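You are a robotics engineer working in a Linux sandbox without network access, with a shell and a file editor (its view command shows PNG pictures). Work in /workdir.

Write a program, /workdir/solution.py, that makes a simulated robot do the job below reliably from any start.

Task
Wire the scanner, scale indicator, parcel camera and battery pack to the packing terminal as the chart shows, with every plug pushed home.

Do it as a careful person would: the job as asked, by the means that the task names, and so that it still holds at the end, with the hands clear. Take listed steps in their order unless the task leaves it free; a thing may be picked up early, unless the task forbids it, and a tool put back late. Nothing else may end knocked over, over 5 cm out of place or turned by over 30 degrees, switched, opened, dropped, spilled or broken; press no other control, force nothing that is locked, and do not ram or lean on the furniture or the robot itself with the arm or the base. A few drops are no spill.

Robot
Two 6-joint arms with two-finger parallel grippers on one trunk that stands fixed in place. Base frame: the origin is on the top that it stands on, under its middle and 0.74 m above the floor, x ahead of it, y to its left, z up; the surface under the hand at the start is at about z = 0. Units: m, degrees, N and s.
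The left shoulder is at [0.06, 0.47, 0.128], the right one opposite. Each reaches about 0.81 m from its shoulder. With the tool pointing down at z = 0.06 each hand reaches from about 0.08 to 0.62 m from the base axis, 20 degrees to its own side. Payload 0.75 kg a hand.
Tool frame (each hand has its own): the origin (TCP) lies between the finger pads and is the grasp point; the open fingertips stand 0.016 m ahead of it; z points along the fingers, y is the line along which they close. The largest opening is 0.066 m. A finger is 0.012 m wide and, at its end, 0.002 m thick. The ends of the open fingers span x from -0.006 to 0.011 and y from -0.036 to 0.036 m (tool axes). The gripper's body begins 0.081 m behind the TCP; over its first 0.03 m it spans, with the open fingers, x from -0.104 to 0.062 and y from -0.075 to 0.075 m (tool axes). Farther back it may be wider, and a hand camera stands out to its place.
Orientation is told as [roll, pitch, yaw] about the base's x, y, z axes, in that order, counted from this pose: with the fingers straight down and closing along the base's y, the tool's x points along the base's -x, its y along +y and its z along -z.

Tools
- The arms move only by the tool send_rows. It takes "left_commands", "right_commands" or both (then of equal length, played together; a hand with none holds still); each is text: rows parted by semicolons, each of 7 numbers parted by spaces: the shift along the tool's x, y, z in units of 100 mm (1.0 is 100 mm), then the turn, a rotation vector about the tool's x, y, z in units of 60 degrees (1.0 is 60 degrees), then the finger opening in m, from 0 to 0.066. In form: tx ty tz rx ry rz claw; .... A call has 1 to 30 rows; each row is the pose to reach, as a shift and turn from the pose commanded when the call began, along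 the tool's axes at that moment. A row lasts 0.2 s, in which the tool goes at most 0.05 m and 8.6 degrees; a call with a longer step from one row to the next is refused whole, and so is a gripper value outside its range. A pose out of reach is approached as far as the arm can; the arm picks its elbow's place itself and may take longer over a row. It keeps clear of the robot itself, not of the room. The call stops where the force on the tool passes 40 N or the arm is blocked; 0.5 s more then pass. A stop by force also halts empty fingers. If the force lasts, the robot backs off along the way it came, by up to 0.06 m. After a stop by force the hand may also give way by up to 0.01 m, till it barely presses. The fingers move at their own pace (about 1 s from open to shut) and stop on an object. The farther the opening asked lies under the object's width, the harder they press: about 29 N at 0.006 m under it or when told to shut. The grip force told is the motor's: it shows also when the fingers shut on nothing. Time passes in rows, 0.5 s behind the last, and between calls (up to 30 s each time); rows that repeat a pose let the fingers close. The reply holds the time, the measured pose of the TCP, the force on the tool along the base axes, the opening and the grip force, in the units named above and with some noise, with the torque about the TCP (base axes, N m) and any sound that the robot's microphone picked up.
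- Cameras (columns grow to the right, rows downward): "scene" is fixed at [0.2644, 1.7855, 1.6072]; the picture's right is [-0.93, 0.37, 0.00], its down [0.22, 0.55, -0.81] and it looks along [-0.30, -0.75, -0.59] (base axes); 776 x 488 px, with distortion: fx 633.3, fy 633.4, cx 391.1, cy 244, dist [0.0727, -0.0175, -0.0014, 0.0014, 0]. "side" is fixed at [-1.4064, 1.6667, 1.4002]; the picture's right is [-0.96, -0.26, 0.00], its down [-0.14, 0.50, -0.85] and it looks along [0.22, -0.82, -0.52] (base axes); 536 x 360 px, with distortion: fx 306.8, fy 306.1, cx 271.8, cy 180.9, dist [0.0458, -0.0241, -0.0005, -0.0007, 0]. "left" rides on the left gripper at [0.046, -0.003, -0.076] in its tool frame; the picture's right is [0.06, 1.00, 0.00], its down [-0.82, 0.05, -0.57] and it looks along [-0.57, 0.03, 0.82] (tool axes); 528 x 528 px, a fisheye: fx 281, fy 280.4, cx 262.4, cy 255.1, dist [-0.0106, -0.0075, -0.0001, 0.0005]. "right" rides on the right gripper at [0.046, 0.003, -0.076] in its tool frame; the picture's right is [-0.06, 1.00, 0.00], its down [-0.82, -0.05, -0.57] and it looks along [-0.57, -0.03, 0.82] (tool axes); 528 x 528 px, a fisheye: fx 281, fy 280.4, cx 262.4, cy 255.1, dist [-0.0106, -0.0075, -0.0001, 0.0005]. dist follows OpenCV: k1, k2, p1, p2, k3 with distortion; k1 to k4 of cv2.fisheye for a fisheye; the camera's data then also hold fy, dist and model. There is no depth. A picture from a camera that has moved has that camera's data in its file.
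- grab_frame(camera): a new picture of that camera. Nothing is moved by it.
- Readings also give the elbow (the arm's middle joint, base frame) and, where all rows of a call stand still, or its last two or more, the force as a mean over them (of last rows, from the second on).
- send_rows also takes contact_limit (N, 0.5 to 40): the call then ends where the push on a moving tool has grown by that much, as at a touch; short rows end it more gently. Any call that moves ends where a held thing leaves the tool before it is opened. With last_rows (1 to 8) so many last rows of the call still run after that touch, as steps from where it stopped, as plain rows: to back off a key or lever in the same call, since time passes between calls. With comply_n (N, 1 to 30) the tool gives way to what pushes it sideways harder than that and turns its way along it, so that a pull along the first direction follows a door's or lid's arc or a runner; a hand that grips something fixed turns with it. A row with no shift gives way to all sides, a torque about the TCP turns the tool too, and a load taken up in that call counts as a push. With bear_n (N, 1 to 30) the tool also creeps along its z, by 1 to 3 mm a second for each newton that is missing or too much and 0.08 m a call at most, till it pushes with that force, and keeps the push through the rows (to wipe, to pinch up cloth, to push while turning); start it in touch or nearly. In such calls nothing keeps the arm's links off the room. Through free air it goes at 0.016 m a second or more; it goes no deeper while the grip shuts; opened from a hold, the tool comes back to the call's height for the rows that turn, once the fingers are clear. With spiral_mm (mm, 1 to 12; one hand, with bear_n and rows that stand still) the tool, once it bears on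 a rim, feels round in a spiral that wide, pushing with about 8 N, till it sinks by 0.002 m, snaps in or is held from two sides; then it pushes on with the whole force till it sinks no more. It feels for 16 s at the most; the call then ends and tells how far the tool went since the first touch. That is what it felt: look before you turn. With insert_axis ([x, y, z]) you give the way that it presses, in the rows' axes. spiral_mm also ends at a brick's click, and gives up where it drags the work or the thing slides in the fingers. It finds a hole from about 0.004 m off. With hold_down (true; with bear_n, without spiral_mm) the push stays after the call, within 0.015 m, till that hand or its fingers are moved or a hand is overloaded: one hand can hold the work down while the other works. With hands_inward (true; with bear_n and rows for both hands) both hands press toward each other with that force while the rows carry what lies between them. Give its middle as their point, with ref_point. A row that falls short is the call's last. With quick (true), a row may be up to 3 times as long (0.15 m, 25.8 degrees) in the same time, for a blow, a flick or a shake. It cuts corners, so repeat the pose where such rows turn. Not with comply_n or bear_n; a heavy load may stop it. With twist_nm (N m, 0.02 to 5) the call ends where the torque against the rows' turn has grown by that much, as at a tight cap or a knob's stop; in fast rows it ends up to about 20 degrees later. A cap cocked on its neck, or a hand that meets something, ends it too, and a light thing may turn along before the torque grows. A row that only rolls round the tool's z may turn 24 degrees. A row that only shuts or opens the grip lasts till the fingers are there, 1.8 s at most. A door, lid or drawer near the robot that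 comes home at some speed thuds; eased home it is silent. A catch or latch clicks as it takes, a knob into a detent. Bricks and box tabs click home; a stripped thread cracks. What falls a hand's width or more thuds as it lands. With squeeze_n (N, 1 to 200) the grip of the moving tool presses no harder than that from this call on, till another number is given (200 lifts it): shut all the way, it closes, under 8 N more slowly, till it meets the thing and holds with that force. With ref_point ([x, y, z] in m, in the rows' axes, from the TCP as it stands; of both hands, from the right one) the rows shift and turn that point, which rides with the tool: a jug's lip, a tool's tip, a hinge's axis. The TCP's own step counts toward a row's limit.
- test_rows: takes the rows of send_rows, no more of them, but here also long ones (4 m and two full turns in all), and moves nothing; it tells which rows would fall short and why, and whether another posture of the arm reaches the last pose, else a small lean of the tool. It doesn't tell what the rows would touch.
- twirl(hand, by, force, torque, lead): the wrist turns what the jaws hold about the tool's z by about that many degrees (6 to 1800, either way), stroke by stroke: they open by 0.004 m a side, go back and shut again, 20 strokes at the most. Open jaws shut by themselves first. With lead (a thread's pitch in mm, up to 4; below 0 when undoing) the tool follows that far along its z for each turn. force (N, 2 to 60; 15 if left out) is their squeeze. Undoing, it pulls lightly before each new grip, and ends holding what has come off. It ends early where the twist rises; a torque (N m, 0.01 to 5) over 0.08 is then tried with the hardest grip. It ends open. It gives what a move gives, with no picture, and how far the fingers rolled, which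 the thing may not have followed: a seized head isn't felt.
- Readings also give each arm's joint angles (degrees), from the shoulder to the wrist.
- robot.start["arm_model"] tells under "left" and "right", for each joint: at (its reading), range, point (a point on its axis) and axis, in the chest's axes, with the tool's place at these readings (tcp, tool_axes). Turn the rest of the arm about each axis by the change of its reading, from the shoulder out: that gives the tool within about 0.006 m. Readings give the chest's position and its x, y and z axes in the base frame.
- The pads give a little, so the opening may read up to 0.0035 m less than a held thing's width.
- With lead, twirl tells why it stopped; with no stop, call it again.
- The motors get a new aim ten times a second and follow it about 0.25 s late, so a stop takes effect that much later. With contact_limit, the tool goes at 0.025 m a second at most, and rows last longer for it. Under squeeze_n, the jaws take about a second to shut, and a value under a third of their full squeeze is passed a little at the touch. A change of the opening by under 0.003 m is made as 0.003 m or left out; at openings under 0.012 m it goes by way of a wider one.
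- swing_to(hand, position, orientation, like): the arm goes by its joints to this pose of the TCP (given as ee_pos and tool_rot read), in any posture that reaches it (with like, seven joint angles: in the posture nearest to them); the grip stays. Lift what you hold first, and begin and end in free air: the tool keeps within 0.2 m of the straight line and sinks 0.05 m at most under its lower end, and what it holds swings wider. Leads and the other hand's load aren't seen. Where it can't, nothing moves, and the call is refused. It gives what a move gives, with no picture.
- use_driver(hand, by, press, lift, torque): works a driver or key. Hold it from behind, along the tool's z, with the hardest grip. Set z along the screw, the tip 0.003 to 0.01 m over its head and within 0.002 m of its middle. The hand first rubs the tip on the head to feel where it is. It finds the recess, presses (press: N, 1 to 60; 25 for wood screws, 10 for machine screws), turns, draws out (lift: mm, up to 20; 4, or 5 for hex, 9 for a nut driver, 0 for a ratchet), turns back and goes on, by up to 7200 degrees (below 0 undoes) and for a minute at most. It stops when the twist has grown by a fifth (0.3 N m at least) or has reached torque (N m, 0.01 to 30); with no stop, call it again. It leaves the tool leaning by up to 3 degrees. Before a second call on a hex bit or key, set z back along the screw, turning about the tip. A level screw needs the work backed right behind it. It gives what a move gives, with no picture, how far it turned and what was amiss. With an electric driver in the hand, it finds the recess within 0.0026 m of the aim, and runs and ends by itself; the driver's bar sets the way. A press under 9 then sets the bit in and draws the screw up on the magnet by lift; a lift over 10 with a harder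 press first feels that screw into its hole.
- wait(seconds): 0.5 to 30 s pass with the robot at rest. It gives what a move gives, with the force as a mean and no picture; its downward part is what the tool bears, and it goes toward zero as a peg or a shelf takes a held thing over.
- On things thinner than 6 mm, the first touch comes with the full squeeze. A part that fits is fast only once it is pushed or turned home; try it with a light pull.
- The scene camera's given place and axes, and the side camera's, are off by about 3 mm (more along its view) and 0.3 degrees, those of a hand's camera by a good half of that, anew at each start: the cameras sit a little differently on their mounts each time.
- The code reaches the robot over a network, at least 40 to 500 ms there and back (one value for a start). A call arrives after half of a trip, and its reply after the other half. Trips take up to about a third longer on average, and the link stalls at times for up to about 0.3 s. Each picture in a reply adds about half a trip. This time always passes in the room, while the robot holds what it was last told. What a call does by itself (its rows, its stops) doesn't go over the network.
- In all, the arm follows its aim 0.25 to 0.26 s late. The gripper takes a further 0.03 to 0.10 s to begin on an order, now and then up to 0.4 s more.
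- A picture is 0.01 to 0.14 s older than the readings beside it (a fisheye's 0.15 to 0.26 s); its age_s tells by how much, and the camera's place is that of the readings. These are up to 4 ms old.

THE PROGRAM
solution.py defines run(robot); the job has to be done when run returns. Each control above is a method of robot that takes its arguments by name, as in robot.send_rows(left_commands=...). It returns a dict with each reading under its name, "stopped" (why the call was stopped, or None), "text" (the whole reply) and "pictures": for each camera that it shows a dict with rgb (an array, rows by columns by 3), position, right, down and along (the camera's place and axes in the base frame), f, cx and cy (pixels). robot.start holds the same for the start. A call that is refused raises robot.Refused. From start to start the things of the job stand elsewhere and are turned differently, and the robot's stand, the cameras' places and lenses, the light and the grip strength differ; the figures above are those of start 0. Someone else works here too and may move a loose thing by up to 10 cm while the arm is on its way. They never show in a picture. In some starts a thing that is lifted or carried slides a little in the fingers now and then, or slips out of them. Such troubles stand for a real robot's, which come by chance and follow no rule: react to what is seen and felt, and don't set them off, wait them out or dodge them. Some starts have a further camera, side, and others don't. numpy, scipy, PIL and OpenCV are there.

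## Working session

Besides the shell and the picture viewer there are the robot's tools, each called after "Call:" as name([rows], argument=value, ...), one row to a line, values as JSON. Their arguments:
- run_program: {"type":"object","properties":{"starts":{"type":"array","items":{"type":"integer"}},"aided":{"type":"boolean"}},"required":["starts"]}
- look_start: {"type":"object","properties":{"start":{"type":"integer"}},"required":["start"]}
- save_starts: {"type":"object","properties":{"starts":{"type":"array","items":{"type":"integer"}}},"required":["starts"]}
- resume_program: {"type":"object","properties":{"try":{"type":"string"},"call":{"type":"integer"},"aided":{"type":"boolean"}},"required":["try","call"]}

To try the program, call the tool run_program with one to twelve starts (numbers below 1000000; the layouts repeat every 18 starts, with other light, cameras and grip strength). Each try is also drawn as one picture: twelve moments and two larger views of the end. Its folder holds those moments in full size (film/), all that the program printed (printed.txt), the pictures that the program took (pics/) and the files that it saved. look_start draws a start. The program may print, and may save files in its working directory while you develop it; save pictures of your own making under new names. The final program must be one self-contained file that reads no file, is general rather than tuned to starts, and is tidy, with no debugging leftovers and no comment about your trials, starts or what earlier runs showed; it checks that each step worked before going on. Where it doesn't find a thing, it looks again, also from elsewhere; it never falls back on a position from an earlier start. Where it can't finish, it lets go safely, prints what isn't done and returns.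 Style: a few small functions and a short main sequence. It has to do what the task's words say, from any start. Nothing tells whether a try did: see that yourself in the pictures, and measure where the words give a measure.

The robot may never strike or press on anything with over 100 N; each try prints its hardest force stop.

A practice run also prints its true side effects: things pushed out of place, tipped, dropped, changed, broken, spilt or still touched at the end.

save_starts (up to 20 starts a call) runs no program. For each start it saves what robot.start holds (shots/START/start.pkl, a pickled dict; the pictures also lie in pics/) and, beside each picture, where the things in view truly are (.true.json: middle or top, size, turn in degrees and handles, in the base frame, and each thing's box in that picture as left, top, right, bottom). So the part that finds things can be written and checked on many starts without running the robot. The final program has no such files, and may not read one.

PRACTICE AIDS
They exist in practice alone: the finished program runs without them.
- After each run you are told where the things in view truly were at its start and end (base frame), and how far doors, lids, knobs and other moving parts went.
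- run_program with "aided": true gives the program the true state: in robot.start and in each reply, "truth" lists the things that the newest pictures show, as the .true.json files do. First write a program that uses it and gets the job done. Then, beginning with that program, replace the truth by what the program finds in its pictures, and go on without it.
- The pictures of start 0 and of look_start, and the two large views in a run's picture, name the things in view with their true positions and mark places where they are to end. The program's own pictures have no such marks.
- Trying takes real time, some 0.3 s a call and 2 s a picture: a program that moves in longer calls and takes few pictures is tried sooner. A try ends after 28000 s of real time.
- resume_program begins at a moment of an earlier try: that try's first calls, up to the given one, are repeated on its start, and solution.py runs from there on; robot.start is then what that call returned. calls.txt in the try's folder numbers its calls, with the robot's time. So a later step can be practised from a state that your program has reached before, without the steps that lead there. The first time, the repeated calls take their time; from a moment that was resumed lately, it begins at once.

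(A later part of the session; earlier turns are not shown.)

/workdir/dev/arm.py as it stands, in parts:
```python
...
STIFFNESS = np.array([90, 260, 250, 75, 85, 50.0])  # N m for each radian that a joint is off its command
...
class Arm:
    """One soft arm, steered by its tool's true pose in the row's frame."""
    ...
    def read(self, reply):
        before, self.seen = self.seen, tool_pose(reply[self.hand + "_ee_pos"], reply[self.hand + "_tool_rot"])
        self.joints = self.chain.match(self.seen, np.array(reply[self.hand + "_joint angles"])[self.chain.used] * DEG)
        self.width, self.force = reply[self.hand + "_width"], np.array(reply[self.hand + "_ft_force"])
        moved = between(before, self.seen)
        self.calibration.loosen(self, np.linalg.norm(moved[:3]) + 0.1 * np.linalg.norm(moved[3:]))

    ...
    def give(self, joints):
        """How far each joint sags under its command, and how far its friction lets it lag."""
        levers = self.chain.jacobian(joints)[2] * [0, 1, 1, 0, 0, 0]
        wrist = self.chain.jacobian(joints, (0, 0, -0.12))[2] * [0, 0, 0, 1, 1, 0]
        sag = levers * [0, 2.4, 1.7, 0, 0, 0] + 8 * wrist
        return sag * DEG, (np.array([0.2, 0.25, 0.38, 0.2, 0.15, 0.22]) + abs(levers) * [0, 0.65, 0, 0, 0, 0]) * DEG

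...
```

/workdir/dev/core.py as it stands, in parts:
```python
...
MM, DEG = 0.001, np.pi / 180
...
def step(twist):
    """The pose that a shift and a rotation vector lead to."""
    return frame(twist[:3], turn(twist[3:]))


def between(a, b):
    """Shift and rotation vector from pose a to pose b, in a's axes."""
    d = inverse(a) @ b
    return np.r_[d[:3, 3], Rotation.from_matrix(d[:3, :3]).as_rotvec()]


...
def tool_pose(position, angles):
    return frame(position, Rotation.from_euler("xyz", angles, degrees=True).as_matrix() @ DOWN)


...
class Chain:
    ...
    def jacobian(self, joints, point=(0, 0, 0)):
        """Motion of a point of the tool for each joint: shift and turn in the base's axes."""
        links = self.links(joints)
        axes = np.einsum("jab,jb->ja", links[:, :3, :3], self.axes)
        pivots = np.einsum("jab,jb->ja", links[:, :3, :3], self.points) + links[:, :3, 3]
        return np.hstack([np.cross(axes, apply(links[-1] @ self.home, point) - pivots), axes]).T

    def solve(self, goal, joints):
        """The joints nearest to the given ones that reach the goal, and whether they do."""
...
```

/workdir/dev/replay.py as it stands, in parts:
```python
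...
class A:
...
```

```bash
cd /workdir; cat runs/008_start0/printed.txt | cut -c1-260; tail -30 runs/008_start0/calls.txt | cut -c1-200
```

```text
row [ 0.41  0.06 -0.01]
survey left -0.11 0.26 {'yellow': [[-0.028, 0.299], [-0.069, 0.224]], 'white': [[-0.09, 0.055], [-0.095, 0.14]], 'blue': [], 'red': []}
survey left -0.11 0.12 {'yellow': [[-0.069, 0.224], [-0.028, 0.299]], 'white': [[-0.09, 0.054], [-0.094, 0.14]], 'blue': [[-0.11, -0.027]], 'red': []}
survey left -0.11 -0.02 {'yellow': [[-0.069, 0.226], [-0.028, 0.299]], 'white': [[-0.095, 0.139], [-0.09, 0.054]], 'blue': [[-0.148, -0.105], [-0.11, -0.028]], 'red': []}
survey left -0.11 -0.16 {'yellow': [[-0.069, 0.226], [-0.028, 0.299]], 'white': [[-0.095, 0.139], [-0.09, 0.054]], 'blue': [[-0.148, -0.105], [-0.11, -0.028]], 'red': [[-0.145, -0.199], [-0.095, -0.27]]}
white [-89.94  53.62   6.63] [-2.04 -0.02  3.27] 0.075 None 14
  way 0.0 left [-3.04  0.   15.27] [ 180.   25.  180.]
  lying [-90.08  53.72   6.89] [-2.08  0.56  2.84] 1.0
  lying [-90.55  53.71   7.33] [-1.93  1.44  2.76] 0.97
  held [ 1.59  2.11 -2.79] [ -0.04 -26.5    0.08] 0.95 plug [-90.37  52.04   7.21] [ 0.29  1.42  2.94] 8 0.0108
  held [ 1.51  2.03 -2.67] [ -0.13 -26.09   0.19] 0.94 plug [-44.76  75.53  31.03] [ 0.12 -0.36 -0.17] 12 0.0108
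  held [ 1.64  1.97 -2.67] [ -0.05 -26.08   0.14] 0.91 plug [-33.13  74.3   32.69] [-0.02 -0.01 -0.15] 13 0.0108
  held [ 1.55  1.98 -2.62] [ -0.05 -26.1    0.09] 0.94 plug [-31.48  73.35  32.3 ] [-0.38 -0.01 -0.02] 13 0.0108
  entered [-28.5   73.83  33.36] [ 0.09  0.38  0.44] 0.013498594902327733 [-4.9  3.2  4.2]
  press 3 [-28.21  74.1   33.17] [ 0.    0.41  0.5 ] [-4.3  3.   3.5] 
  press 6 [-25.93  75.28  33.18] [ 0.04  0.33  0.4 ] [-9.7  7.4 -2.2] 
  press 9 [-22.29  75.19  32.77] [-0.08  0.11  0.45] [-11.6   5.4  -1.6] 
  press 12 [-20.46  75.42  33.05] [-0.08  0.38  0.44] [-15.9   7.3   0.4] 
  press 15 [-19.32  75.39  33.32] [-0.2   0.47  0.58] [-20.5   9.4  -0.8] 
  press 18 [-17.07  75.71  33.22] [-0.2   0.23  0.5 ] [-18.1   5.5  -0.5] 
  press 21 [-15.41  75.68  33.13] [-0.19  0.3   0.59] [-24.9   8.7  -0.3] heard: snap
  eased [-0.7 -1.3 -4.5]
  held [ 2.05  1.95 -2.81] [ -0.11 -26.59   0.09] 0.89 plug [-16.05  74.55  33.09] [-0.28  1.03  0.71] 13 0.0108
survey left -0.11 0.12 {'yellow': [[-0.069, 0.224], [-0.028, 0.299]], 'white': [[-0.094, 0.14]], 'blue': [[-0.11, -0.027], [-0.148, -0.105]], 'red': [[-0.145, -0.199], [-0.095, -0.27]]}
white [-94.24 139.81   6.34] [ 0.66 -0.25  2.83] 0.165 None 57
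  way 0.0 left [-3.04  0.   15.27] [ 180.   25.  180.]
  lying [-94.72 139.88   6.92] [ 0.6   1.34  2.83] 1.0
  lying [-95.28 139.7    7.39] [ 0.29  1.72  2.7 ] 1.0
  held [-0.42  1.91 -2.73] [  0.2  -25.3   -0.19] 0.98 plug [-94.52 141.38   6.81] [ 0.08  0.67  3.43] 5 0.0108
  held [-0.53  1.9  -2.67] [  0.18 -25.23  -0.05] 0.95 plug [-42.71 163.05  33.  ] [-0.45 -0.24 -0.72] 8 0.0108
  held [-0.61  1.88 -2.56] [  0.12 -24.94  -0.05] 0.95 plug [-31.54 165.33  32.17] [ 0.22 -0.66 -0.19] 8 0.0108
  held [-0.55  1.87 -2.62] [  0.16 -25.07  -0.08] 0.95 plug [-31.51 165.32  32.04] [ 0.14  0.11  0.05] 8 0.0108
  entered [-28.32 164.06  31.73] [ 0.    0.19  0.1 ] 0.013318542075293607 [-7.8  5.1  6.6]
  press 3 [-27.79 164.46  31.86] [-0.06  0.12  0.25] [-7.2  2.2  5.4] 
  press 6 [-28.01 164.55  31.87] [ 0.02  0.17 -0.02] [-11.9   4.    3.8] 
  press 9 [-25.27 165.2   32.29] [-0.35 -0.05  0.39] [-8.8  2.6  0.4] 
  press 12 [-22.16 165.41  32.47] [-0.25 -0.06 -0.03] [-11.4   2.3  -1.4] 
  press 15 [-20.26 165.49  32.4 ] [-0.43 -0.12  0.25] [-15.1   2.9   0.6] 
  press 18 [-17.95 165.65  32.32] [-0.17 -0.19  0.28] [-21.7   7.2   1.1] 
  press 21 [-15.11 165.76  32.3 ] [-0.28 -0.1   0.14] [-26.4   6.3   3.8] heard: snap
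  eased [ 2.6 -3.3  4.4]
  held [-0.44  1.85 -2.67] [  0.14 -24.82  -0.18] 0.95 plug [-15.47 164.79  32.18] [-0.3  -0.38  0.23] 7 0.0108
yellow [-27.98 299.26   6.51] [ -0.26   0.15 -29.29] 0.265 109.5 92
  way 0.26222879636006347 left [-1.65  0.   15.56] [ 180.   20.  180.]
  lying [-28.39 299.6    6.85] [  0.21   0.83 -28.93] 1.0
  lying [-28.88 299.69   7.03] [  0.     0.83 -28.95] 1.0
  held [ 1.48  1.56 -1.49] [ -0.19 -20.36   0.14] 0.9 plug [-29.34 299.01   7.19] [ -0.24   0.35 -29.02] 0 0.0169
  held [ 0.95  1.51 -0.92] [ -0.25 -19.6    0.3 ] 1.0 plug [-39.57 265.48  30.54] [ 0.74 -0.64 -1.  ] 0 0.0169
  held [ 0.98  1.52 -0.95] [ -0.17 -19.41   0.3 ] 1.0 plug [-28.42 265.92  31.59] [-0.26  0.1   0.43] 0 0.0169
  held [ 0.98  1.52 -0.94] [ -0.03 -19.54   0.22] 1.0 plug [-26.08 265.01  31.74] [-0.52 -0.01  0.62] 0 0.0169
  entered [-22.39 264.4   32.08] [-0.03  0.17 -0.1 ] 0.007393165903474514 [-10.1   2.4   2.7]
  press 3 [-22.02 264.3   32.17] [-0.    0.22 -0.08] [-11.2   1.6   1.9] 
  press 6 [-20.61 264.63  32.26] [-0.11 -0.08  0.26] [-10.4   3.1   2.3] 
  press 9 [-20.31 264.65  32.46] [-0.14  0.12  0.26] [-18.    4.6   1.4] 
  press 12 [-18.86 264.79  32.44] [-0.23 -0.06  0.02] [-16.    2.2   3.8] 
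  press 15 [-18.76 264.98  32.44] [-0.25 -0.05  0.03] [-21.7   3.7   4.4] 
  press 18 [-14.78 265.44  32.41] [-0.03 -0.58 -0.09] [-20.5   3.9  -0.5] heard: snap
  eased [ 4.7 -1.6 -2.2]
  held [ 1.07  1.5  -1.06] [ -0.13 -19.44   0.16] 1.0 plug [-15.   264.86  32.34] [ 0.18 -0.77  0.05] 0 0.0169
survey left -0.11 0.14500000000000002 {'yellow': [[-0.07, 0.221]], 'white': [], 'blue': [[-0.11, -0.027], [-0.148, -0.105]], 'red': [[-0.145, -0.199], [-0.095, -0.27]]}
yellow [-70.2  221.43   6.91] [ 0.46 -0.36  1.26] 0.025 None 135
  way 0.0 left [-3.04  0.   15.27] [ 180.   25.  180.]
  lying [-70.33 221.78   6.25] [-0.1   0.59  1.89] 1.0
  lying [-70.27 221.82   6.39] [-0.13  0.38  1.79] 1.0
  held [ 0.27  1.53 -1.69] [  0.35 -24.46  -0.08] 0.97 plug [-70.06 223.67   6.03] [-0.01 -0.32  2.37] 0 0.0169
  held [ 0.32  1.47 -1.85] [  0.09 -24.2    0.01] 0.97 plug [-39.83  22.05  33.74] [ 0.05 -0.46 -0.28] 7 0.0169
  held [ 0.37  1.52 -1.93] [  0.22 -24.14  -0.08] 0.97 plug [-29.38  25.85  30.57] [-0.11  0.14  0.29] 6 0.0169
  held [ 0.42  1.49 -1.96] [  0.14 -24.26  -0.1 ] 0.96 plug [-26.76  25.8   31.07] [ 0.45  0.15  0.04] 6 0.0169
  entered [-23.71  22.1   33.33] [-0.18 -0.07 -0.07] 0.008709928253510638 [-8.1  9.   0.4]
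  press 3 [-23.72  22.22  33.33] [-0.01 -0.04 -0.42] [-5.   2.   0.8] 
  press 6 [-23.72  22.33  33.33] [-0.02 -0.03 -0.34] [-9.9  6.4  0.5] 
  press 9 [-23.65  22.41  33.32] [-0.12  0.03 -0.16] [-10.1   2.4   2.8] 
  press 12 [-23.65  22.5   33.32] [-0.11  0.03 -0.15] [-14.1   5.6   3.1] 
  press 15 [-23.46  22.71  33.51] [-0.04  0.06 -0.33] [-18.3   7.3   1.4] 
  press 18 [-23.51  22.81  33.61] [-0.08  0.14 -0.24] [-20.6   5.4   2.3] 
  press 21 [-23.5   22.88  33.62] [-0.13  0.15 -0.18] [-23.3   7.4   1.9] 
  press 24 [-23.49  22.98  33.62] [-0.13  0.14 -0.16] [-25.    4.7   2.1] 
  press 26 [-23.4   23.1   33.62] [-0.06  0.14 -0.23] [-29.3   8.2   0.4] 
  press 28 [-23.4   23.21  33.63] [-0.05  0.16 -0.15] [-27.   0.   4.] 
  eased [ 1.4 -3.8 -1.2]
  held [ 0.44  1.49 -2.02] [  0.2  -24.11  -0.08] 0.97 plug [-23.84  21.75  33.22] [-0.19  0.05 -0.26] 8 0.0169
blue [-110.3   -27.2     7.35] [  0.1   -0.03 -25.76] -0.075 212.2 179
  way 0.0 left [-3.04  0.   15.27] [ 180.   25.  180.]
  lying [-109.85  -27.75    6.98] [ -0.04   0.44 -26.23] 1.0
  lying [-109.68  -27.94    7.  ] [ -0.31   0.37 -26.29] 1.0
  held [ 1.56  1.1  -1.27] [  0.21 -24.91   0.09] 0.89 plug [-109.56  -27.45    7.04] [ -0.07  -0.03 -26.65] 5 0.0169
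  held [ 1.29  0.8  -1.28] [  0.31 -24.51  -0.04] 0.91 plug [-43.73 -72.03  32.93] [-0.22 -0.4   0.26] 9 0.0169
  held [ 1.19  0.8  -1.27] [  0.47 -24.33  -0.  ] 0.94 plug [-31.14 -75.06  31.9 ] [-0.28 -0.4  -0.34] 10 0.0169
  held [ 1.16  0.78 -1.24] [  0.42 -24.24  -0.07] 0.88 plug [-30.64 -75.06  31.74] [ 0.08 -0.2  -0.27] 10 0.0169
  entered [-26.4  -75.58  34.25] [ 0.01  0.    0.18] 0.011402665467015172 [-7.6 15.  -0.6]
  press 3 [-24.73 -74.54  33.17] [ 0.01  0.34  0.06] [-8.2 11.1 -0.9] 
  press 6 [-23.24 -74.38  33.27] [-0.06  0.11  0.06] [-11.4  12.3   0.2] 
  press 9 [-21.32 -74.01  33.19] [-0.05  0.03  0.08] [-13.3  12.2  -3.2] 
  press 12 [-20.66 -74.04  33.19] [-0.06  0.12  0.06] [-18.6  15.4  -1.2] 
  press 15 [-20.25 -74.15  33.4 ] [-0.06  0.31  0.35] [-22.2  17.5  -0.5] 
  press 18 [-19.76 -74.14  33.43] [ 0.02  0.32  0.48] [-21.7  11.1   0.1] 
  press 21 [-18.67 -74.15  33.31] [-0.11  0.27  0.45] [-17.6  -0.9   2.8] 
  press 24 [-18.46 -73.87  33.32] [-0.09  0.27  0.47] [-29.2  15.9  -2.2] 
Traceback (most recent call last):
  File "solution.py", line 6, in run
    try: Job(R).work()
         ~~~~~~~~~~~^^
  File "/workdir/dev/job.py", line 230, in work
    self.wire(LEADS[i])
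    ~~~~~~~~~^^^^^^^^^^
  File "/workdir/dev/job.py", line 217, in wire
    self.plug_in(arm, lead, self.pick(arm, lead, plug, grasp), socket)
    ~~~~~~~~~~~~^^^^^^^^^^^^^^^^^^^^^^^^^^^^^^^^^^^^^^^^^^^^^^^^^^^^^^
  File "/workdir/dev/job.py", line 183, in plug_in
    reply = arm.press(seat(lead, socket, max(out() - 1 * MM, 0)) @ inverse(hold), tip, force)
  File "/workdir/dev/arm.py", line 143, in press
    return self.send([self.command + (command - self.command) * share for share in (1 / 3, 2 / 3, 1)])
           ~~~~~~~~~^^^^^^^^^^^^^^^^^^^^^^^^^^^^^^^^^^^^^^^^^^^^^^^^^^^^^^^^^^^^^^^^^^^^^^^^^^^^^^^^^^
  File "/workdir/dev/arm.py", line 92, in send
    raise Trouble(f"the {self.hand} arm stopped: {reply['stopped'] or 'out of reach'}")
arm.Trouble: the left arm stopped: stopped in row 3 (left hand): the arm was blocked; the commanded pose is now the measured one
181 216.8 s send_rows
182 216.9 s grab_frame
183 218.3 s send_rows
184 219.6 s send_rows
185 219.7 s grab_frame
186 223.2 s send_rows
187 223.3 s grab_frame
188 224.9 s send_rows
189 225.9 s send_rows
190 227.0 s send_rows
191 228.0 s send_rows
192 229.0 s send_rows
193 230.0 s send_rows
194 230.2 s grab_frame
195 231.4 s send_rows
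196 232.4 s send_rows
197 233.4 s send_rows
198 234.4 s send_rows
199 235.4 s send_rows
200 235.6 s grab_frame
201 237.2 s send_rows
202 238.6 s send_rows
203 240.0 s send_rows
204 241.4 s send_rows
205 242.8 s send_rows
206 244.3 s send_rows
207 245.7 s send_rows
208 247.1 s send_rows
209 248.6 s send_rows
210 249.7 s send_rows
```

```bash
cd /workdir; cat dev/b1.py dev/replay.py dev/theld.py dev/mont.py dev/crop.py dev/truths.py; python3 - <<'E'
import pickle
L=pickle.load(open('runs/008_start0/log.pkl','rb'))
print(len(L))
r=L[-1][2]
print(r['text'])
print(r.keys())
for t in r['truth']: print(t)
E
```

```text
import sys; sys.path.insert(0,'/workdir/dev')
from replay import *
L=pickle.load(open(sys.argv[1],'rb'))
for i,(n,k,r) in enumerate(L):
    if 'clock' in r: last=r
    if n=='grab_frame':
        h=k['camera']
        for t in r.get('truth',[]):
            if 'plug' in t['name'] and np.linalg.norm(np.subtract(t['centre'],last[h+'_ee_pos']))<.035:
                print(i,last['clock'],t['name'],t['centre'],t['yaw'],t['tilt'],t['foot_top_z'],last[h+'_ee_pos'],last[h+'_tool_rot'],last[h+'_joint angles'],last[h+'_width'])
import sys; sys.path.insert(0,'/workdir/dev')
from core import *
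import pickle,time
np.set_printoptions(precision=2,suppress=True,linewidth=220,sign=' ')
class A:
    def __init__(s,st,h):
        s.hand=h; s.chain=Chain(st['arm_model'][h],st['chest position'])
        s.mount=inverse(tool_pose(st[h+'_ee_pos'],st[h+'_tool_rot']))@View(st['pictures'][h]).pose
        s.read(st)
    def read(s,r):
        s.seen=tool_pose(r[s.hand+'_ee_pos'],r[s.hand+'_tool_rot'])
        s.joints=s.chain.match(s.seen,np.array(r[s.hand+'_joint angles'])[s.chain.used]*DEG)
def replay(f,verbose=True,row=None):
    L=pickle.load(open(f,'rb')); st=L[0][2]; arms={h:A(st,h) for h in('left','right')}; cal=Calibration(); out=[]; first=True
    for i,(n,k,r) in enumerate(L):
        if 'clock' in r:
            for a in arms.values():
                old=a.seen; a.read(r); d=between(old,a.seen); cal.loosen(a,np.linalg.norm(d[:3])+.1*np.linalg.norm(d[3:]))
        if n=='grab_frame':
            a=arms[k['camera']]; v=View(r['pictures'][a.hand]); t=time.time(); X=inverse(a.seen)@v.pose
            if first:
                first=False
                if row: cal.state[:2]=row
                else: print(find_row(cal,a,v),cal.state[:3],time.time()-t)
            pr=cal.expect(a)[0]; m=cal.update(a,v); d=between(pr,v.pose); dx=between(a.mount,X)
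            if verbose: print(i,a.hand[0],k['tag'],m,d[:3]/MM,d[3:]/DEG,cal.state[:3]/[MM,MM,DEG],'mount',dx[:3]/MM,round(time.time()-t,2))
            out.append((i,k['tag'],a.hand,v,cal.row(),r.get('truth')))
    return out,cal
if __name__=='__main__':
    out,cal=replay(sys.argv[1],row=(.415,.07) if len(sys.argv)>2 else None)
    for h in cal.slots:
        v=cal.state[cal.slots[h]]; print(v[3:11]/DEG,v[11:14]/MM,v[14:17]/DEG,v[17:20]/MM)
import sys; sys.path.insert(0,'/workdir/dev')
from replay import *
from plugs import *
def draw(v,c,lead,pose,sc=4,half=65):
    u0=np.int32(v.project(apply(pose,[-.004,0,0]))); im=np.uint8(255*(v.rgb[...,::-1]/255)**.8)
    im=cv2.copyMakeBorder(im,half,half,half,half,0)[u0[1]:u0[1]+2*half,u0[0]:u0[0]+2*half]; im=cv2.resize(im,None,fx=sc,fy=sc,interpolation=cv2.INTER_CUBIC)
    pts,outw,pix,found=edges(c,lead,pose,2)
    for U,col in ((v.project(apply(pose,np.vstack([pts,[[lead.half[0]+lead.tip,0,0]]]))),(0,255,0)),(pix[found],(255,0,255))):
        for u in U: cv2.circle(im,tuple(np.int32((u-u0+half+.5)*sc*16-8)),20,col,-1,cv2.LINE_AA,4)
    return im[::-1,::-1]
if __name__=='__main__':
  ims=[]
  for f in sys.argv[1:]:
    L=pickle.load(open(f,'rb')); out,cal=replay(f,False)
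    for i,tag,h,v,row,truth in out:
        last=[r for n,k,r in L[:i] if 'clock' in r][-1]
        if last[h+'_finger_force']<5: continue
        t=min([t for t in truth if 'plug' in t['name']],key=lambda t:np.linalg.norm(np.subtract(t['centre'],last[h+'_ee_pos'])))
        lead=[l for l in LEADS if t['name'].startswith(l.name)][0]; c=Colours(v)
        a=A(L[0][2],h); grasp=tool_pose([-3*MM,0,19.5*MM-lead.half[2]],[0,-30,0])
        prior=v.pose@inverse(a.mount)@inverse(grasp)
        p,q=fit_plug(c,lead,prior,np.r_[3*MM,2*MM,3*MM,.5*DEG,8*DEG,.5*DEG],(10,6,4,3,2))
        ang=Rotation.from_matrix(p[:3,:3]).as_euler('xyz',degrees=True)
        tp=apply(p,[(lead.tip-.01)/2,0,0])
        print(i,lead.name,round(q,2),between(prior,p)/np.r_[[MM]*3,[DEG]*3],'pitch',round(ang[1],1),90-t['tilt'],'pos',tp/MM,np.array(t['centre'])/MM)
        ims.append(draw(v,c,lead,p,3))
  while len(ims)%4: ims.append(ims[0]*0)
  cv2.imwrite('view/p2.png',np.vstack([np.hstack(ims[i:i+4]) for i in range(0,min(len(ims),16),4)]))
import sys,cv2,numpy as np
# mont.py out cols scale gamma files...
out,cols,sc,g=sys.argv[1],int(sys.argv[2]),float(sys.argv[3]),float(sys.argv[4])
ims=[]
for f in sys.argv[5:]:
    im=cv2.imread(f)
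    if 'left' in f or 'right' in f: im=im[::-1,::-1].copy()
    im=(255*(im/255.)**g).astype(np.uint8)
    im=cv2.resize(im,None,fx=sc,fy=sc,interpolation=cv2.INTER_CUBIC)
    cv2.putText(im,f.split('/')[-1][:-4],(5,20),0,0.6,(0,255,255),2)
    ims.append(im)
while len(ims)%cols: ims.append(ims[0]*0)
cv2.imwrite(out,np.vstack([np.hstack(ims[i:i+cols]) for i in range(0,len(ims),cols)]))
import sys,cv2,numpy as np
# crop.py out scale half file:x:y ... (x,y in the rotated picture)
out,sc,half=sys.argv[1],int(sys.argv[2]),int(sys.argv[3]); ims=[]
for a in sys.argv[4:]:
    f,x,y=a.split(':'); x,y=int(x),int(y); im=cv2.imread(f)[::-1,::-1]
    im=cv2.copyMakeBorder(im,half,half,half,half,0)[y:y+2*half,x:x+2*half]
    ims.append(cv2.resize((255*(im/255.)**.8).astype(np.uint8),None,fx=sc,fy=sc,interpolation=cv2.INTER_CUBIC))
while len(ims)%3: ims.append(ims[0]*0)
cv2.imwrite(out,np.vstack([np.hstack(ims[i:i+3]) for i in range(0,len(ims),3)]))
import json,glob
names=set()
for s in range(18):
    th={}
    for f in glob.glob(f'shots/{s}/pics/*.true.json'):
        for t in json.load(open(f))['things']:
            th[(t['name'],tuple(t['centre']))]=t
            names.add(t['name'])
    print(s, ' | '.join(f"{t['name'][0]} {t['centre'][0]:.3f} {t['centre'][1]:.3f} {t['centre'][2]:.3f} {t.get('yaw')+90:.0f}" for k,t in sorted(th.items()) if 'plug' in t['name'] or 'chart' in t['name']))
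print(names)
211
clock: 249.7
left_ee_pos: [0.3958, -0.0144, 0.0491]
left_tool_rot: [-1.9, -25.7, 0.9]
left_ft_force: [4.9, -11.3, 2.2]
left_ft_torque: [0.12, 0.01, 0.05]
left_width: 0.0169
left_finger_force: 28.8
left_joint angles: [62.5, 43.5, 0.0, 61.1, -24.5, 63.7, 71.7]
left_elbow: [0.175, 0.249, 0.305]
right_ee_pos: [0.2992, -0.3804, 0.2456]
right_tool_rot: [-0.2, -9.0, 10.2]
right_ft_force: [-0.1, -1.2, 0.2]
right_ft_torque: [0.01, 0.03, 0.0]
right_width: 0.0659
right_finger_force: 0.1
right_joint angles: [22.1, -25.3, 0.0, 111.8, -2.0, 84.8, 11.9]
right_elbow: [-0.0089, -0.498, 0.4251]
left joints allow a turn about the tool's z of: [240.0, -100.0]
chest position: [0.0002, 0.0001, 0.1279]
chest axes: [[1.0, 0.0, 0.0001], [0.0, 1.0, 0.0], [-0.0001, 0.0, 1.0]]
stops so far: 1
stopped in row 3 (left hand): the arm was blocked; the commanded pose is now the measured one
dict_keys(['stopped', 'text', 'clock', 'left_ee_pos', 'left_tool_rot', 'left_ft_force', 'left_ft_torque', 'left_width', 'left_finger_force', 'left_joint angles', 'left_elbow', 'right_ee_pos', 'right_tool_rot', 'right_ft_force', 'right_ft_torque', 'right_width', 'right_finger_force', 'right_joint angles', 'right_elbow', "left joints allow a turn about the tool's z of", 'chest position', 'chest axes', 'stops so far', 'stopped in row 3 (left hand)', 'truth', 'pictures'])
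{'name': 'yellow lead', 'centre': [0.304, 0.233, 0.017], 'corners': [[0.263, 0.193, 0.014], [0.373, 0.11, 0.013], [0.385, 0.335, 0.032], [0.28, 0.295, 0.012]], 'top_z': 0.032}
{'name': 'yellow plug', 'centre': [0.407, 0.335, 0.032], 'size': [0.018, 0.012, 0.049], 'yaw': -90.0, 'tilt': 90, 'foot_top_z': [0.026, 0.038]}
{'name': 'yellow plug', 'centre': [0.391, 0.098, 0.009], 'size': [0.018, 0.012, 0.049], 'yaw': -124.0, 'tilt': 80, 'foot_top_z': [-0.002, 0.019]}
{'name': 'white lead', 'centre': [0.298, 0.192, 0.014], 'corners': [[0.237, 0.222, 0.004], [0.246, 0.158, 0.002], [0.385, 0.145, 0.032], [0.385, 0.235, 0.032]], 'top_z': 0.032}
{'name': 'white plug', 'centre': [0.41, 0.235, 0.032], 'size': [0.012, 0.012, 0.054], 'yaw': -90.0, 'tilt': 91, 'foot_top_z': [0.025, 0.038]}
{'name': 'white plug', 'centre': [0.41, 0.145, 0.032], 'size': [0.012, 0.012, 0.054], 'yaw': -90.0, 'tilt': 90, 'foot_top_z': [0.026, 0.038]}
{'name': 'blue lead', 'centre': [0.265, 0.023, 0.011], 'corners': [[0.2, 0.044, 0.002], [0.272, -0.058, 0.007], [0.381, -0.006, 0.035], [0.23, 0.082, 0.003]], 'top_z': 0.035}
{'name': 'blue plug', 'centre': [0.405, -0.005, 0.033], 'size': [0.018, 0.014, 0.053], 'yaw': -90.0, 'tilt': 87, 'foot_top_z': [0.025, 0.042]}
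{'name': 'blue plug', 'centre': [0.291, -0.074, 0.007], 'size': [0.018, 0.014, 0.053], 'yaw': -129.0, 'tilt': 90, 'foot_top_z': [0.0, 0.014]}
{'name': 'red lead', 'centre': [0.211, -0.229, 0.003], 'corners': [[0.147, -0.236, 0.002], [0.172, -0.288, 0.002], [0.308, -0.213, 0.007], [0.259, -0.143, 0.007]], 'top_z': 0.007}
{'name': 'red plug', 'centre': [0.277, -0.129, 0.007], 'size': [0.013, 0.013, 0.05], 'yaw': -55.0, 'tilt': 90, 'foot_top_z': [0.0, 0.013]}
{'name': 'red plug', 'centre': [0.327, -0.2, 0.007], 'size': [0.013, 0.013, 0.05], 'yaw': -55.0, 'tilt': 90, 'foot_top_z': [0.0, 0.013]}
{'name': 'long divider strip', 'centre': [0.286, -0.35, 0.033], 'size': [0.153, 0.004, 0.042], 'yaw': -90.0, 'tilt': 0, 'foot_top_z': [0.012, 0.054]}
{'name': 'short divider strip', 'centre': [0.33, -0.35, 0.033], 'size': [0.135, 0.004, 0.042], 'yaw': -90.0, 'tilt': 0, 'foot_top_z': [0.012, 0.054]}
{'name': 'long divider strip', 'centre': [0.242, -0.35, 0.033], 'size': [0.153, 0.004, 0.042], 'yaw': -90.0, 'tilt': 0, 'foot_top_z': [0.012, 0.054]}
{'name': 'short divider strip', 'centre': [0.374, -0.35, 0.033], 'size': [0.135, 0.004, 0.042], 'yaw': -90.0, 'tilt': 0, 'foot_top_z': [0.012, 0.054]}
```

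```bash
cd /workdir; cat > dev/lag.py <<'E'
import sys; sys.path.insert(0,'/workdir/dev')
from replay import *
from arm import Arm, STIFFNESS
def lags(f):
    L=pickle.load(open(f,'rb')); st=L[0][2]; arms={h:A(st,h) for h in('left','right')}; aim={h:None for h in arms}; out=[]
    for i,(n,k,r) in enumerate(L):
        if 'clock' not in r or i==0: continue
        old={h:a.joints for h,a in arms.items()}
        for a in arms.values(): a.read(r)
        if n=='swing_to':
            h=k['hand']; aim[h]=tool_pose(k['position'],k['orientation'])
        elif n=='send_rows':
            h='left' if 'left_commands' in k else 'right'
            row=np.array(k[h+'_commands'].split(';')[-1].split(),float)
            if aim[h] is None: continue
            aim[h]=aim[h]@step(np.r_[row[:3]*.1,row[3:6]*60*DEG])
        else: continue
        a=arms[h]; c=a.chain.solve(aim[h],a.joints)[0]
        w=np.r_[r[h+'_ft_force'],r[h+'_ft_torque']]
        out.append(dict(i=i,n=n,h=h,q=a.joints,dq=a.joints-old[h],lag=c-a.joints,tau=a.chain.jacobian(a.joints).T@w,w=w,d=between(a.seen,aim[h]),arm=a,stop=r['stopped'],tag=k.get('tag'),grip=r[h+'_finger_force']))
        if r['stopped']: aim[h]=a.seen
    return out
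if __name__=='__main__':
    for o in lags(sys.argv[1]):
        if int(sys.argv[2])<=o['i']<=int(sys.argv[3]):
            sag,fr=Arm.give(o['arm'],o['q'])
            print(o['i'],o['n'][:5],'dq',o['dq']/DEG,'lag-sag',(o['lag']-sag)/DEG,'tau/k',-o['tau']/STIFFNESS/DEG,'%.1f mm %.1f deg'%(np.linalg.norm(o['d'][:3])/MM,np.linalg.norm(o['d'][3:])/DEG),o['stop'] or '')
    print(fr/DEG,sag/DEG)
E
python3 dev/lag.py runs/008_start0/log.pkl 135 215
```

```text
135 send_ dq [-11.95  -0.76  15.44 -15.38 -21.59   4.87] lag-sag [-0.03  0.7   0.37 -0.24 -0.26  0.51] tau/k [-0.05  0.28  0.25  0.16  0.03  0.09] 3.0 mm 0.7 deg 
137 send_ dq [-0.01  3.15  2.29 -4.97 -4.91  5.99] lag-sag [ 0.03  0.97  0.03 -0.05  0.38  0.6 ] tau/k [-0.17  0.38  0.37  0.15  0.15  0.04] 2.5 mm 0.6 deg 
139 send_ dq [-0.01  2.37  0.42 -3.07 -1.7   3.7 ] lag-sag [ 0.06  0.85  0.04  0.5   0.42  0.02] tau/k [-0.01  0.36  0.39  0.19  0.14  0.03] 2.1 mm 0.4 deg 
140 send_ dq [ 0.02  0.09 -0.03  0.45  0.49  0.01] lag-sag [ 0.04  0.75  0.07  0.05 -0.07  0.02] tau/k [ 0.2   0.14 -0.06  0.06 -0.18  0.01] 4.0 mm 0.6 deg 
142 send_ dq [ 16.33  23.01 -42.28  10.55  21.78  -2.16] lag-sag [-0.31  0.81 -0.37  0.07 -0.14 -0.41] tau/k [ 0.56 -0.11 -0.72 -0.37 -1.35 -0.2 ] 10.8 mm 1.4 deg 
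144 send_ dq [-1.62  0.7  -0.98  1.08 -0.48 -2.02] lag-sag [-0.35  1.   -0.65  0.3   0.23 -0.34] tau/k [ 0.19 -0.03 -0.57 -0.25 -1.13 -0.08] 10.6 mm 1.2 deg 
145 send_ dq [-0.07  0.3  -0.49 -0.21  0.91  0.01] lag-sag [-0.32  0.87 -0.43 -0.05 -0.05  0.15] tau/k [ 0.34 -0.15 -0.76 -0.34 -1.27 -0.02] 10.9 mm 1.5 deg 
146 send_ dq [ 0.01  0.    0.28  0.26 -1.02  0.3 ] lag-sag [ 0.1  -0.41  0.3   0.15  0.1  -0.1 ] tau/k [-0.22 -0.15  0.41  0.12  0.94 -0.04] 15.9 mm 1.8 deg 
147 send_ dq [-0.01 -0.02 -0.15 -0.15  0.82 -0.48] lag-sag [ 0.14 -0.53 -0.36 -0.3   0.02 -0.3 ] tau/k [ 0.15 -0.59 -0.34 -0.32  0.01 -0.16] 22.1 mm 2.7 deg 
148 send_ dq [ 0.05 -0.04  0.04 -0.38 -0.43  0.08] lag-sag [ 0.13 -0.62  0.48  0.02 -0.23  0.31] tau/k [-0.31 -0.1   0.64  0.24  1.26  0.07] 17.0 mm 2.3 deg 
149 send_ dq [ 0.05 -0.11  0.37  0.49 -0.03  0.54] lag-sag [ 0.07 -0.6   0.19  0.25  0.14 -0.06] tau/k [-0.61 -0.23  0.56  0.1   1.37  0.02] 17.9 mm 2.1 deg 
151 send_ dq [-0.27 -0.07 -0.59  0.09  0.26 -0.78] lag-sag [-0.27  0.84 -0.63  0.19  0.13 -0.38] tau/k [ 0.33 -0.1  -0.6  -0.24 -1.07 -0.07] 11.9 mm 1.4 deg 
152 send_ dq [-0.    0.24 -0.19 -0.31 -0.01 -0.04] lag-sag [ 0.19  0.88 -0.48  0.03 -0.18  0.21] tau/k [ 0.61  0.   -0.57 -0.13 -1.2   0.  ] 11.6 mm 1.7 deg 
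153 send_ dq [ 0.01  0.02  0.53  0.37 -0.6   0.04] lag-sag [ 0.24  0.92 -0.1   0.29  0.41  0.32] tau/k [-0.14  0.22  0.35  0.29  0.39  0.16] 6.8 mm 0.8 deg 
154 send_ dq [-0.03  0.03 -0.6  -0.14  1.08 -0.03] lag-sag [ 0.31  0.93 -0.66 -0.12  0.21  0.45] tau/k [ 0.64 -0.06 -0.62 -0.16 -1.15  0.01] 11.9 mm 1.6 deg 
155 send_ dq [ 0.07  0.02  0.11  0.04 -0.71  0.43] lag-sag [ 0.32  0.92  0.21 -0.17  0.13  0.15] tau/k [ 0.15  0.37  0.29  0.24  0.07 -0.06] 5.7 mm 0.8 deg 
156 send_ dq [ 0.03  0.12  0.08 -0.27  0.44 -0.34] lag-sag [ 0.29  0.78  0.24  0.06  0.2  -0.25] tau/k [ 0.13  0.1  -0.02 -0.13 -0.1  -0.21] 6.2 mm 0.8 deg 
158 send_ dq [ 0.03 -0.02  0.03 -0.05 -0.32 -0.05] lag-sag [-0.17 -0.55  0.39  0.1  -0.23  0.35] tau/k [-0.56 -0.18  0.5   0.15  1.15  0.11] 17.0 mm 2.4 deg 
159 send_ dq [-0.01 -0.15  0.4   0.13 -0.77  0.46] lag-sag [-0.22 -0.58  0.15  0.41  0.42  0.06] tau/k [-0.52 -0.09  0.72  0.35  1.44  0.18] 17.7 mm 2.0 deg 
160 send_ dq [-0.01  0.   -0.37 -0.15  1.09 -0.24] lag-sag [-0.27 -0.61 -0.5   0.08  0.27 -0.44] tau/k [-0.14 -0.55 -0.33 -0.4   0.03 -0.2 ] 23.0 mm 2.6 deg 
161 send_ dq [-0.01 -0.03  0.03  0.01 -0.4  -0.01] lag-sag [-0.3  -0.62  0.37  0.54 -0.07 -0.49] tau/k [-0.62 -0.15  0.61  0.18  1.32  0.09] 17.0 mm 2.0 deg 
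162 send_ dq [-0.19 -0.11  0.36  0.51 -0.44 -0.13] lag-sag [-0.15 -0.52  0.11  0.08  0.33 -0.4 ] tau/k [-0.62 -0.12  0.69  0.11  1.45 -0.1 ] 17.8 mm 1.9 deg 
163 send_ dq [ 0.07 -0.02 -0.26 -0.56  0.7  -0.21] lag-sag [ 0.33  0.75 -0.63 -0.2   0.31  0.34] tau/k [ 0.58 -0.15 -0.66 -0.19 -1.09  0.03] 12.9 mm 1.6 deg 
164 send_ dq [-0.04  0.54 -0.97  0.33 -0.06 -0.13] lag-sag [-0.53  0.83 -0.49  0.2  -0.15 -0.47] tau/k [-0.08 -0.14 -0.82 -0.5  -1.36 -0.1 ] 12.1 mm 1.5 deg 
165 send_ dq [-0.01 -0.   -0.    0.04  0.02 -0.42] lag-sag [-1.05  0.59 -0.34 -0.28 -0.12  0.21] tau/k [-0.83  0.03 -0.24 -0.36 -0.34 -0.  ] 15.9 mm 2.0 deg 
166 send_ dq [-0.01 -0.   -0.    0.01  0.03  0.06] lag-sag [-1.78  0.56 -0.46 -0.61 -0.27  0.16] tau/k [-1.19 -0.12 -0.75 -0.71 -1.08  0.12] 22.0 mm 2.5 deg 
167 send_ dq [-0.04 -0.   -0.01  0.09  0.01  0.12] lag-sag [-2.47  0.52 -0.57 -1.01 -0.39  0.05] tau/k [-2.01  0.13 -0.4  -0.85 -0.7   0.1 ] 28.5 mm 3.0 deg 
168 send_ dq [-0.01 -0.01  0.02 -0.   -0.   -0.  ] lag-sag [-3.2   0.5  -0.71 -1.32 -0.5   0.05] tau/k [-2.36  0.08 -0.73 -1.09 -1.21  0.14] 35.4 mm 3.6 deg 
169 send_ dq [-0.05 -0.02 -0.01  0.07  0.02 -0.28] lag-sag [-3.88  0.49 -0.83 -1.7  -0.63  0.34] tau/k [-3.02 -0.1  -1.06 -1.47 -1.46  0.04] 42.1 mm 4.4 deg 
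170 send_ dq [-0.03 -0.01 -0.02  0.11  0.05 -0.01] lag-sag [-4.6   0.48 -0.96 -2.12 -0.79  0.33] tau/k [-3.97 -0.05 -1.02 -1.71 -1.42  0.12] 49.3 mm 5.0 deg 
171 send_ dq [-0.02 -0.02  0.03  0.03 -0.04  0.04] lag-sag [-5.3   0.46 -1.11 -2.47 -0.86  0.3 ] tau/k [-4.26 -0.14 -1.28 -2.08 -1.72  0.11] 56.4 mm 5.6 deg 
172 send_ dq [ 0.   -0.01  0.02 -0.02 -0.    0.04] lag-sag [-6.03  0.43 -1.25 -2.76 -0.98  0.27] tau/k [-5.22 -0.13 -1.2  -2.33 -1.53  0.14] 63.5 mm 6.2 deg 
173 send_ dq [-0.01  0.01 -0.02 -0.01  0.03 -0.1 ] lag-sag [-6.51  0.4  -1.32 -2.96 -1.09  0.37] tau/k [-5.61 -0.38 -1.68 -2.6  -2.07  0.23] 68.2 mm 6.7 deg 
174 send_ dq [-0.01  0.01 -0.02  0.02  0.06  0.05] lag-sag [-7.    0.37 -1.39 -3.19 -1.22  0.31] tau/k [-6.53  0.03 -0.95 -2.6  -1.31  0.09] 73.0 mm 7.0 deg 
175 send_ dq [ 0.1   0.18 -0.25  0.06 -0.    0.02] lag-sag [ 0.03 -0.01  0.   -0.07  0.17  0.1 ] tau/k [-0.46 -0.07  0.19 -0.02  0.48  0.04] 14.7 mm 1.8 deg 
177 send_ dq [-0.01 -0.02  0.01  0.    0.01 -0.01] lag-sag [ 0.04  0.01 -0.01 -0.07  0.16  0.11] tau/k [-0.26 -0.11  0.17  0.02  0.42  0.05] 14.6 mm 1.8 deg 
178 send_ dq [ 1.64 -4.5  -0.06  1.01  4.68 -0.55] lag-sag [ 0.23 -0.3  -0.75  0.32  0.47 -0.39] tau/k [-0.02 -0.51 -0.19 -0.14  0.25 -0.03] 21.2 mm 2.4 deg 
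179 send_ dq [  8.4   -1.04   6.92   0.85 -12.24 -14.51] lag-sag [ 0.15  1.02  0.14  0.29  0.09 -0.04] tau/k [-0.    0.37  0.33  0.17  0.19  0.07] 5.2 mm 0.7 deg 
181 send_ dq [-0.11  2.71  1.18 -1.03 -3.37  1.52] lag-sag [-0.3   0.72  0.57  0.17 -0.15 -0.11] tau/k [-0.18  0.43  0.34  0.05  0.16 -0.06] 4.9 mm 0.7 deg 
183 send_ dq [-0.12  1.11  0.88 -1.13 -1.82  0.98] lag-sag [-0.24  0.59  0.72  0.09 -0.28  0.19] tau/k [-0.02  0.44  0.37  0.22  0.19  0.11] 5.0 mm 0.9 deg 
184 send_ dq [-0.03  0.04  0.01  0.03 -0.13 -0.02] lag-sag [-0.21  0.56  0.7   0.06 -0.15  0.22] tau/k [-0.32  0.57  0.37  0.04  0.1  -0.06] 5.2 mm 0.9 deg 
186 send_ dq [ -2.12  15.28 -32.8    0.95  25.24  15.95] lag-sag [-0.16  1.15 -0.8   0.09  0.18 -0.39] tau/k [ 0.74 -0.08 -0.76 -0.21 -1.82 -0.06] 12.0 mm 1.4 deg 
188 send_ dq [-1.2   2.13 -3.68  1.17  1.33 -2.22] lag-sag [-0.08  0.96 -0.62  0.16  0.31 -0.46] tau/k [ 0.39 -0.18 -0.81 -0.26 -1.78 -0.05] 12.4 mm 1.3 deg 
189 send_ dq [ 0.02  0.04  0.12 -0.42 -0.3  -0.28] lag-sag [ 0.37 -0.57  0.28 -0.12  0.11 -0.26] tau/k [-0.55  0.02  0.76  0.06  1.88 -0.18] 22.5 mm 2.3 deg 
190 send_ dq [ 0.18 -0.13  0.24  0.17  0.26  0.06] lag-sag [ 0.24 -0.72  0.17  0.23  0.24  0.34] tau/k [-0.72 -0.11  0.76  0.25  2.14  0.17] 23.9 mm 2.5 deg 
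191 send_ dq [-0.05 -0.25  0.07 -0.1  -0.36  0.26] lag-sag [-0.23 -0.63 -0.74 -0.13  0.14  0.24] tau/k [-0.35 -0.52 -0.11 -0.24  0.45  0.06] 29.9 mm 3.4 deg 
192 send_ dq [-0.05  0.02 -0.61  0.28  0.62 -0.28] lag-sag [-0.25  0.67 -0.26  0.05  0.01 -0.01] tau/k [ 0.46 -0.19 -0.74 -0.25 -1.59 -0.09] 13.6 mm 1.7 deg 
193 send_ dq [-0.05 -0.    0.64 -0.43 -0.79  0.11] lag-sag [-0.22  0.73  0.32 -0.15  0.07  0.5 ] tau/k [-0.34  0.15  0.01 -0.07 -0.08  0.13] 9.3 mm 1.3 deg 
195 send_ dq [-0.1   0.33 -1.1   0.34  1.01  0.  ] lag-sag [-0.25  0.85 -0.28  0.31  0.28 -0.22] tau/k [ 0.64 -0.21 -0.86 -0.27 -1.89 -0.13] 11.1 mm 1.1 deg 
196 send_ dq [-0.22  0.19  0.32  0.49 -0.16 -0.76] lag-sag [-0.05  0.75  0.34 -0.11  0.03  0.25] tau/k [-0.03  0.16 -0.14 -0.08 -0.52 -0.11] 8.6 mm 1.1 deg 
197 send_ dq [ 0.15 -0.01 -0.32 -0.81  0.43  0.8 ] lag-sag [ 0.4  -0.59 -0.22 -0.12 -0.06  0.37] tau/k [ 0.38 -0.57 -0.39 -0.15 -0.17  0.12] 26.3 mm 3.1 deg 
198 send_ dq [ 0.15 -0.02  0.36  0.55 -0.64 -0.14] lag-sag [ 0.29 -0.68  0.4   0.14 -0.14 -0.26] tau/k [-0.44 -0.03  0.76  0.22  1.89 -0.08] 22.7 mm 2.4 deg 
199 send_ dq [-0.05 -0.17  0.04 -0.31  0.07 -0.34] lag-sag [-0.17 -0.61 -0.51 -0.09  0.31 -0.09] tau/k [-0.3  -0.69 -0.32 -0.45  0.2  -0.09] 27.7 mm 2.9 deg 
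201 send_ dq [-0.43  0.5  -1.48  0.43  0.89 -0.5 ] lag-sag [-0.34  0.76 -0.29  0.28 -0.13 -0.27] tau/k [ 0.81 -0.34 -1.01 -0.27 -2.14 -0.09] 12.9 mm 1.6 deg 
202 send_ dq [-0.33  0.08 -0.02  0.41 -0.12 -0.55] lag-sag [-0.88  0.56 -0.23 -0.59 -0.23  0.34] tau/k [-0.13 -0.35 -0.87 -0.54 -1.76 -0.1 ] 18.8 mm 2.3 deg 
203 send_ dq [-0.09  0.    0.04 -0.2  -0.21  0.04] lag-sag [-1.88  0.69 -0.64 -0.71 -0.09  0.09] tau/k [-0.89 -0.28 -0.97 -0.96 -2.05 -0.06] 27.2 mm 2.8 deg 
204 send_ dq [-0.17  0.12 -0.18 -0.05 -0.03 -0.14] lag-sag [-2.77  0.69 -0.82 -0.99 -0.14  0.04] tau/k [-1.56 -0.69 -1.23 -1.23 -2.05  0.04] 36.2 mm 3.5 deg 
205 send_ dq [-0.1   0.08 -0.18  0.13  0.06 -0.18] lag-sag [-3.77  0.77 -1.07 -1.44 -0.25 -0.03] tau/k [-2.45 -0.54 -1.4  -1.59 -2.69 -0.02] 47.2 mm 4.4 deg 
206 send_ dq [-0.08  0.19 -0.45  0.22  0.38  0.01] lag-sag [-4.68  0.61 -0.82 -2.01 -0.74 -0.12] tau/k [-3.   -0.5  -1.54 -2.05 -3.09 -0.25] 57.4 mm 5.1 deg 
207 send_ dq [-0.03  0.15 -0.28 -0.01  0.23  0.02] lag-sag [-5.61  0.47 -0.69 -2.36 -1.09 -0.19] tau/k [-4.27 -0.36 -1.19 -2.15 -2.34 -0.04] 67.6 mm 5.9 deg 
208 send_ dq [-0.11  0.01  0.02  0.01 -0.21 -0.07] lag-sag [-6.47  0.47 -0.87 -2.73 -1.   -0.18] tau/k [-5.44  0.14 -0.32 -2.13 -0.83 -0.13] 77.5 mm 6.8 deg 
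209 send_ dq [-0.03 -0.02  0.03 -0.   -0.   -0.02] lag-sag [-7.46  0.57 -1.19 -3.06 -1.09 -0.3 ] tau/k [-5.58 -0.75 -1.78 -2.86 -3.16 -0.05] 88.6 mm 7.6 deg 
210 send_ dq [ 0.08  0.29 -0.4  -0.04  0.08 -0.06] lag-sag [-8.17  0.28 -0.87 -3.27 -1.25 -0.26] tau/k [-0.87  0.47  0.86  0.21  1.59  0.01] 96.6 mm 8.2 deg stopped in row 3 (left hand): the arm was blocked; the commanded pose is now the measured one
[ 0.2   0.63  0.38  0.2   0.15  0.22] [-0.   -1.4  -0.57 -0.23 -0.1  -0.  ]
```

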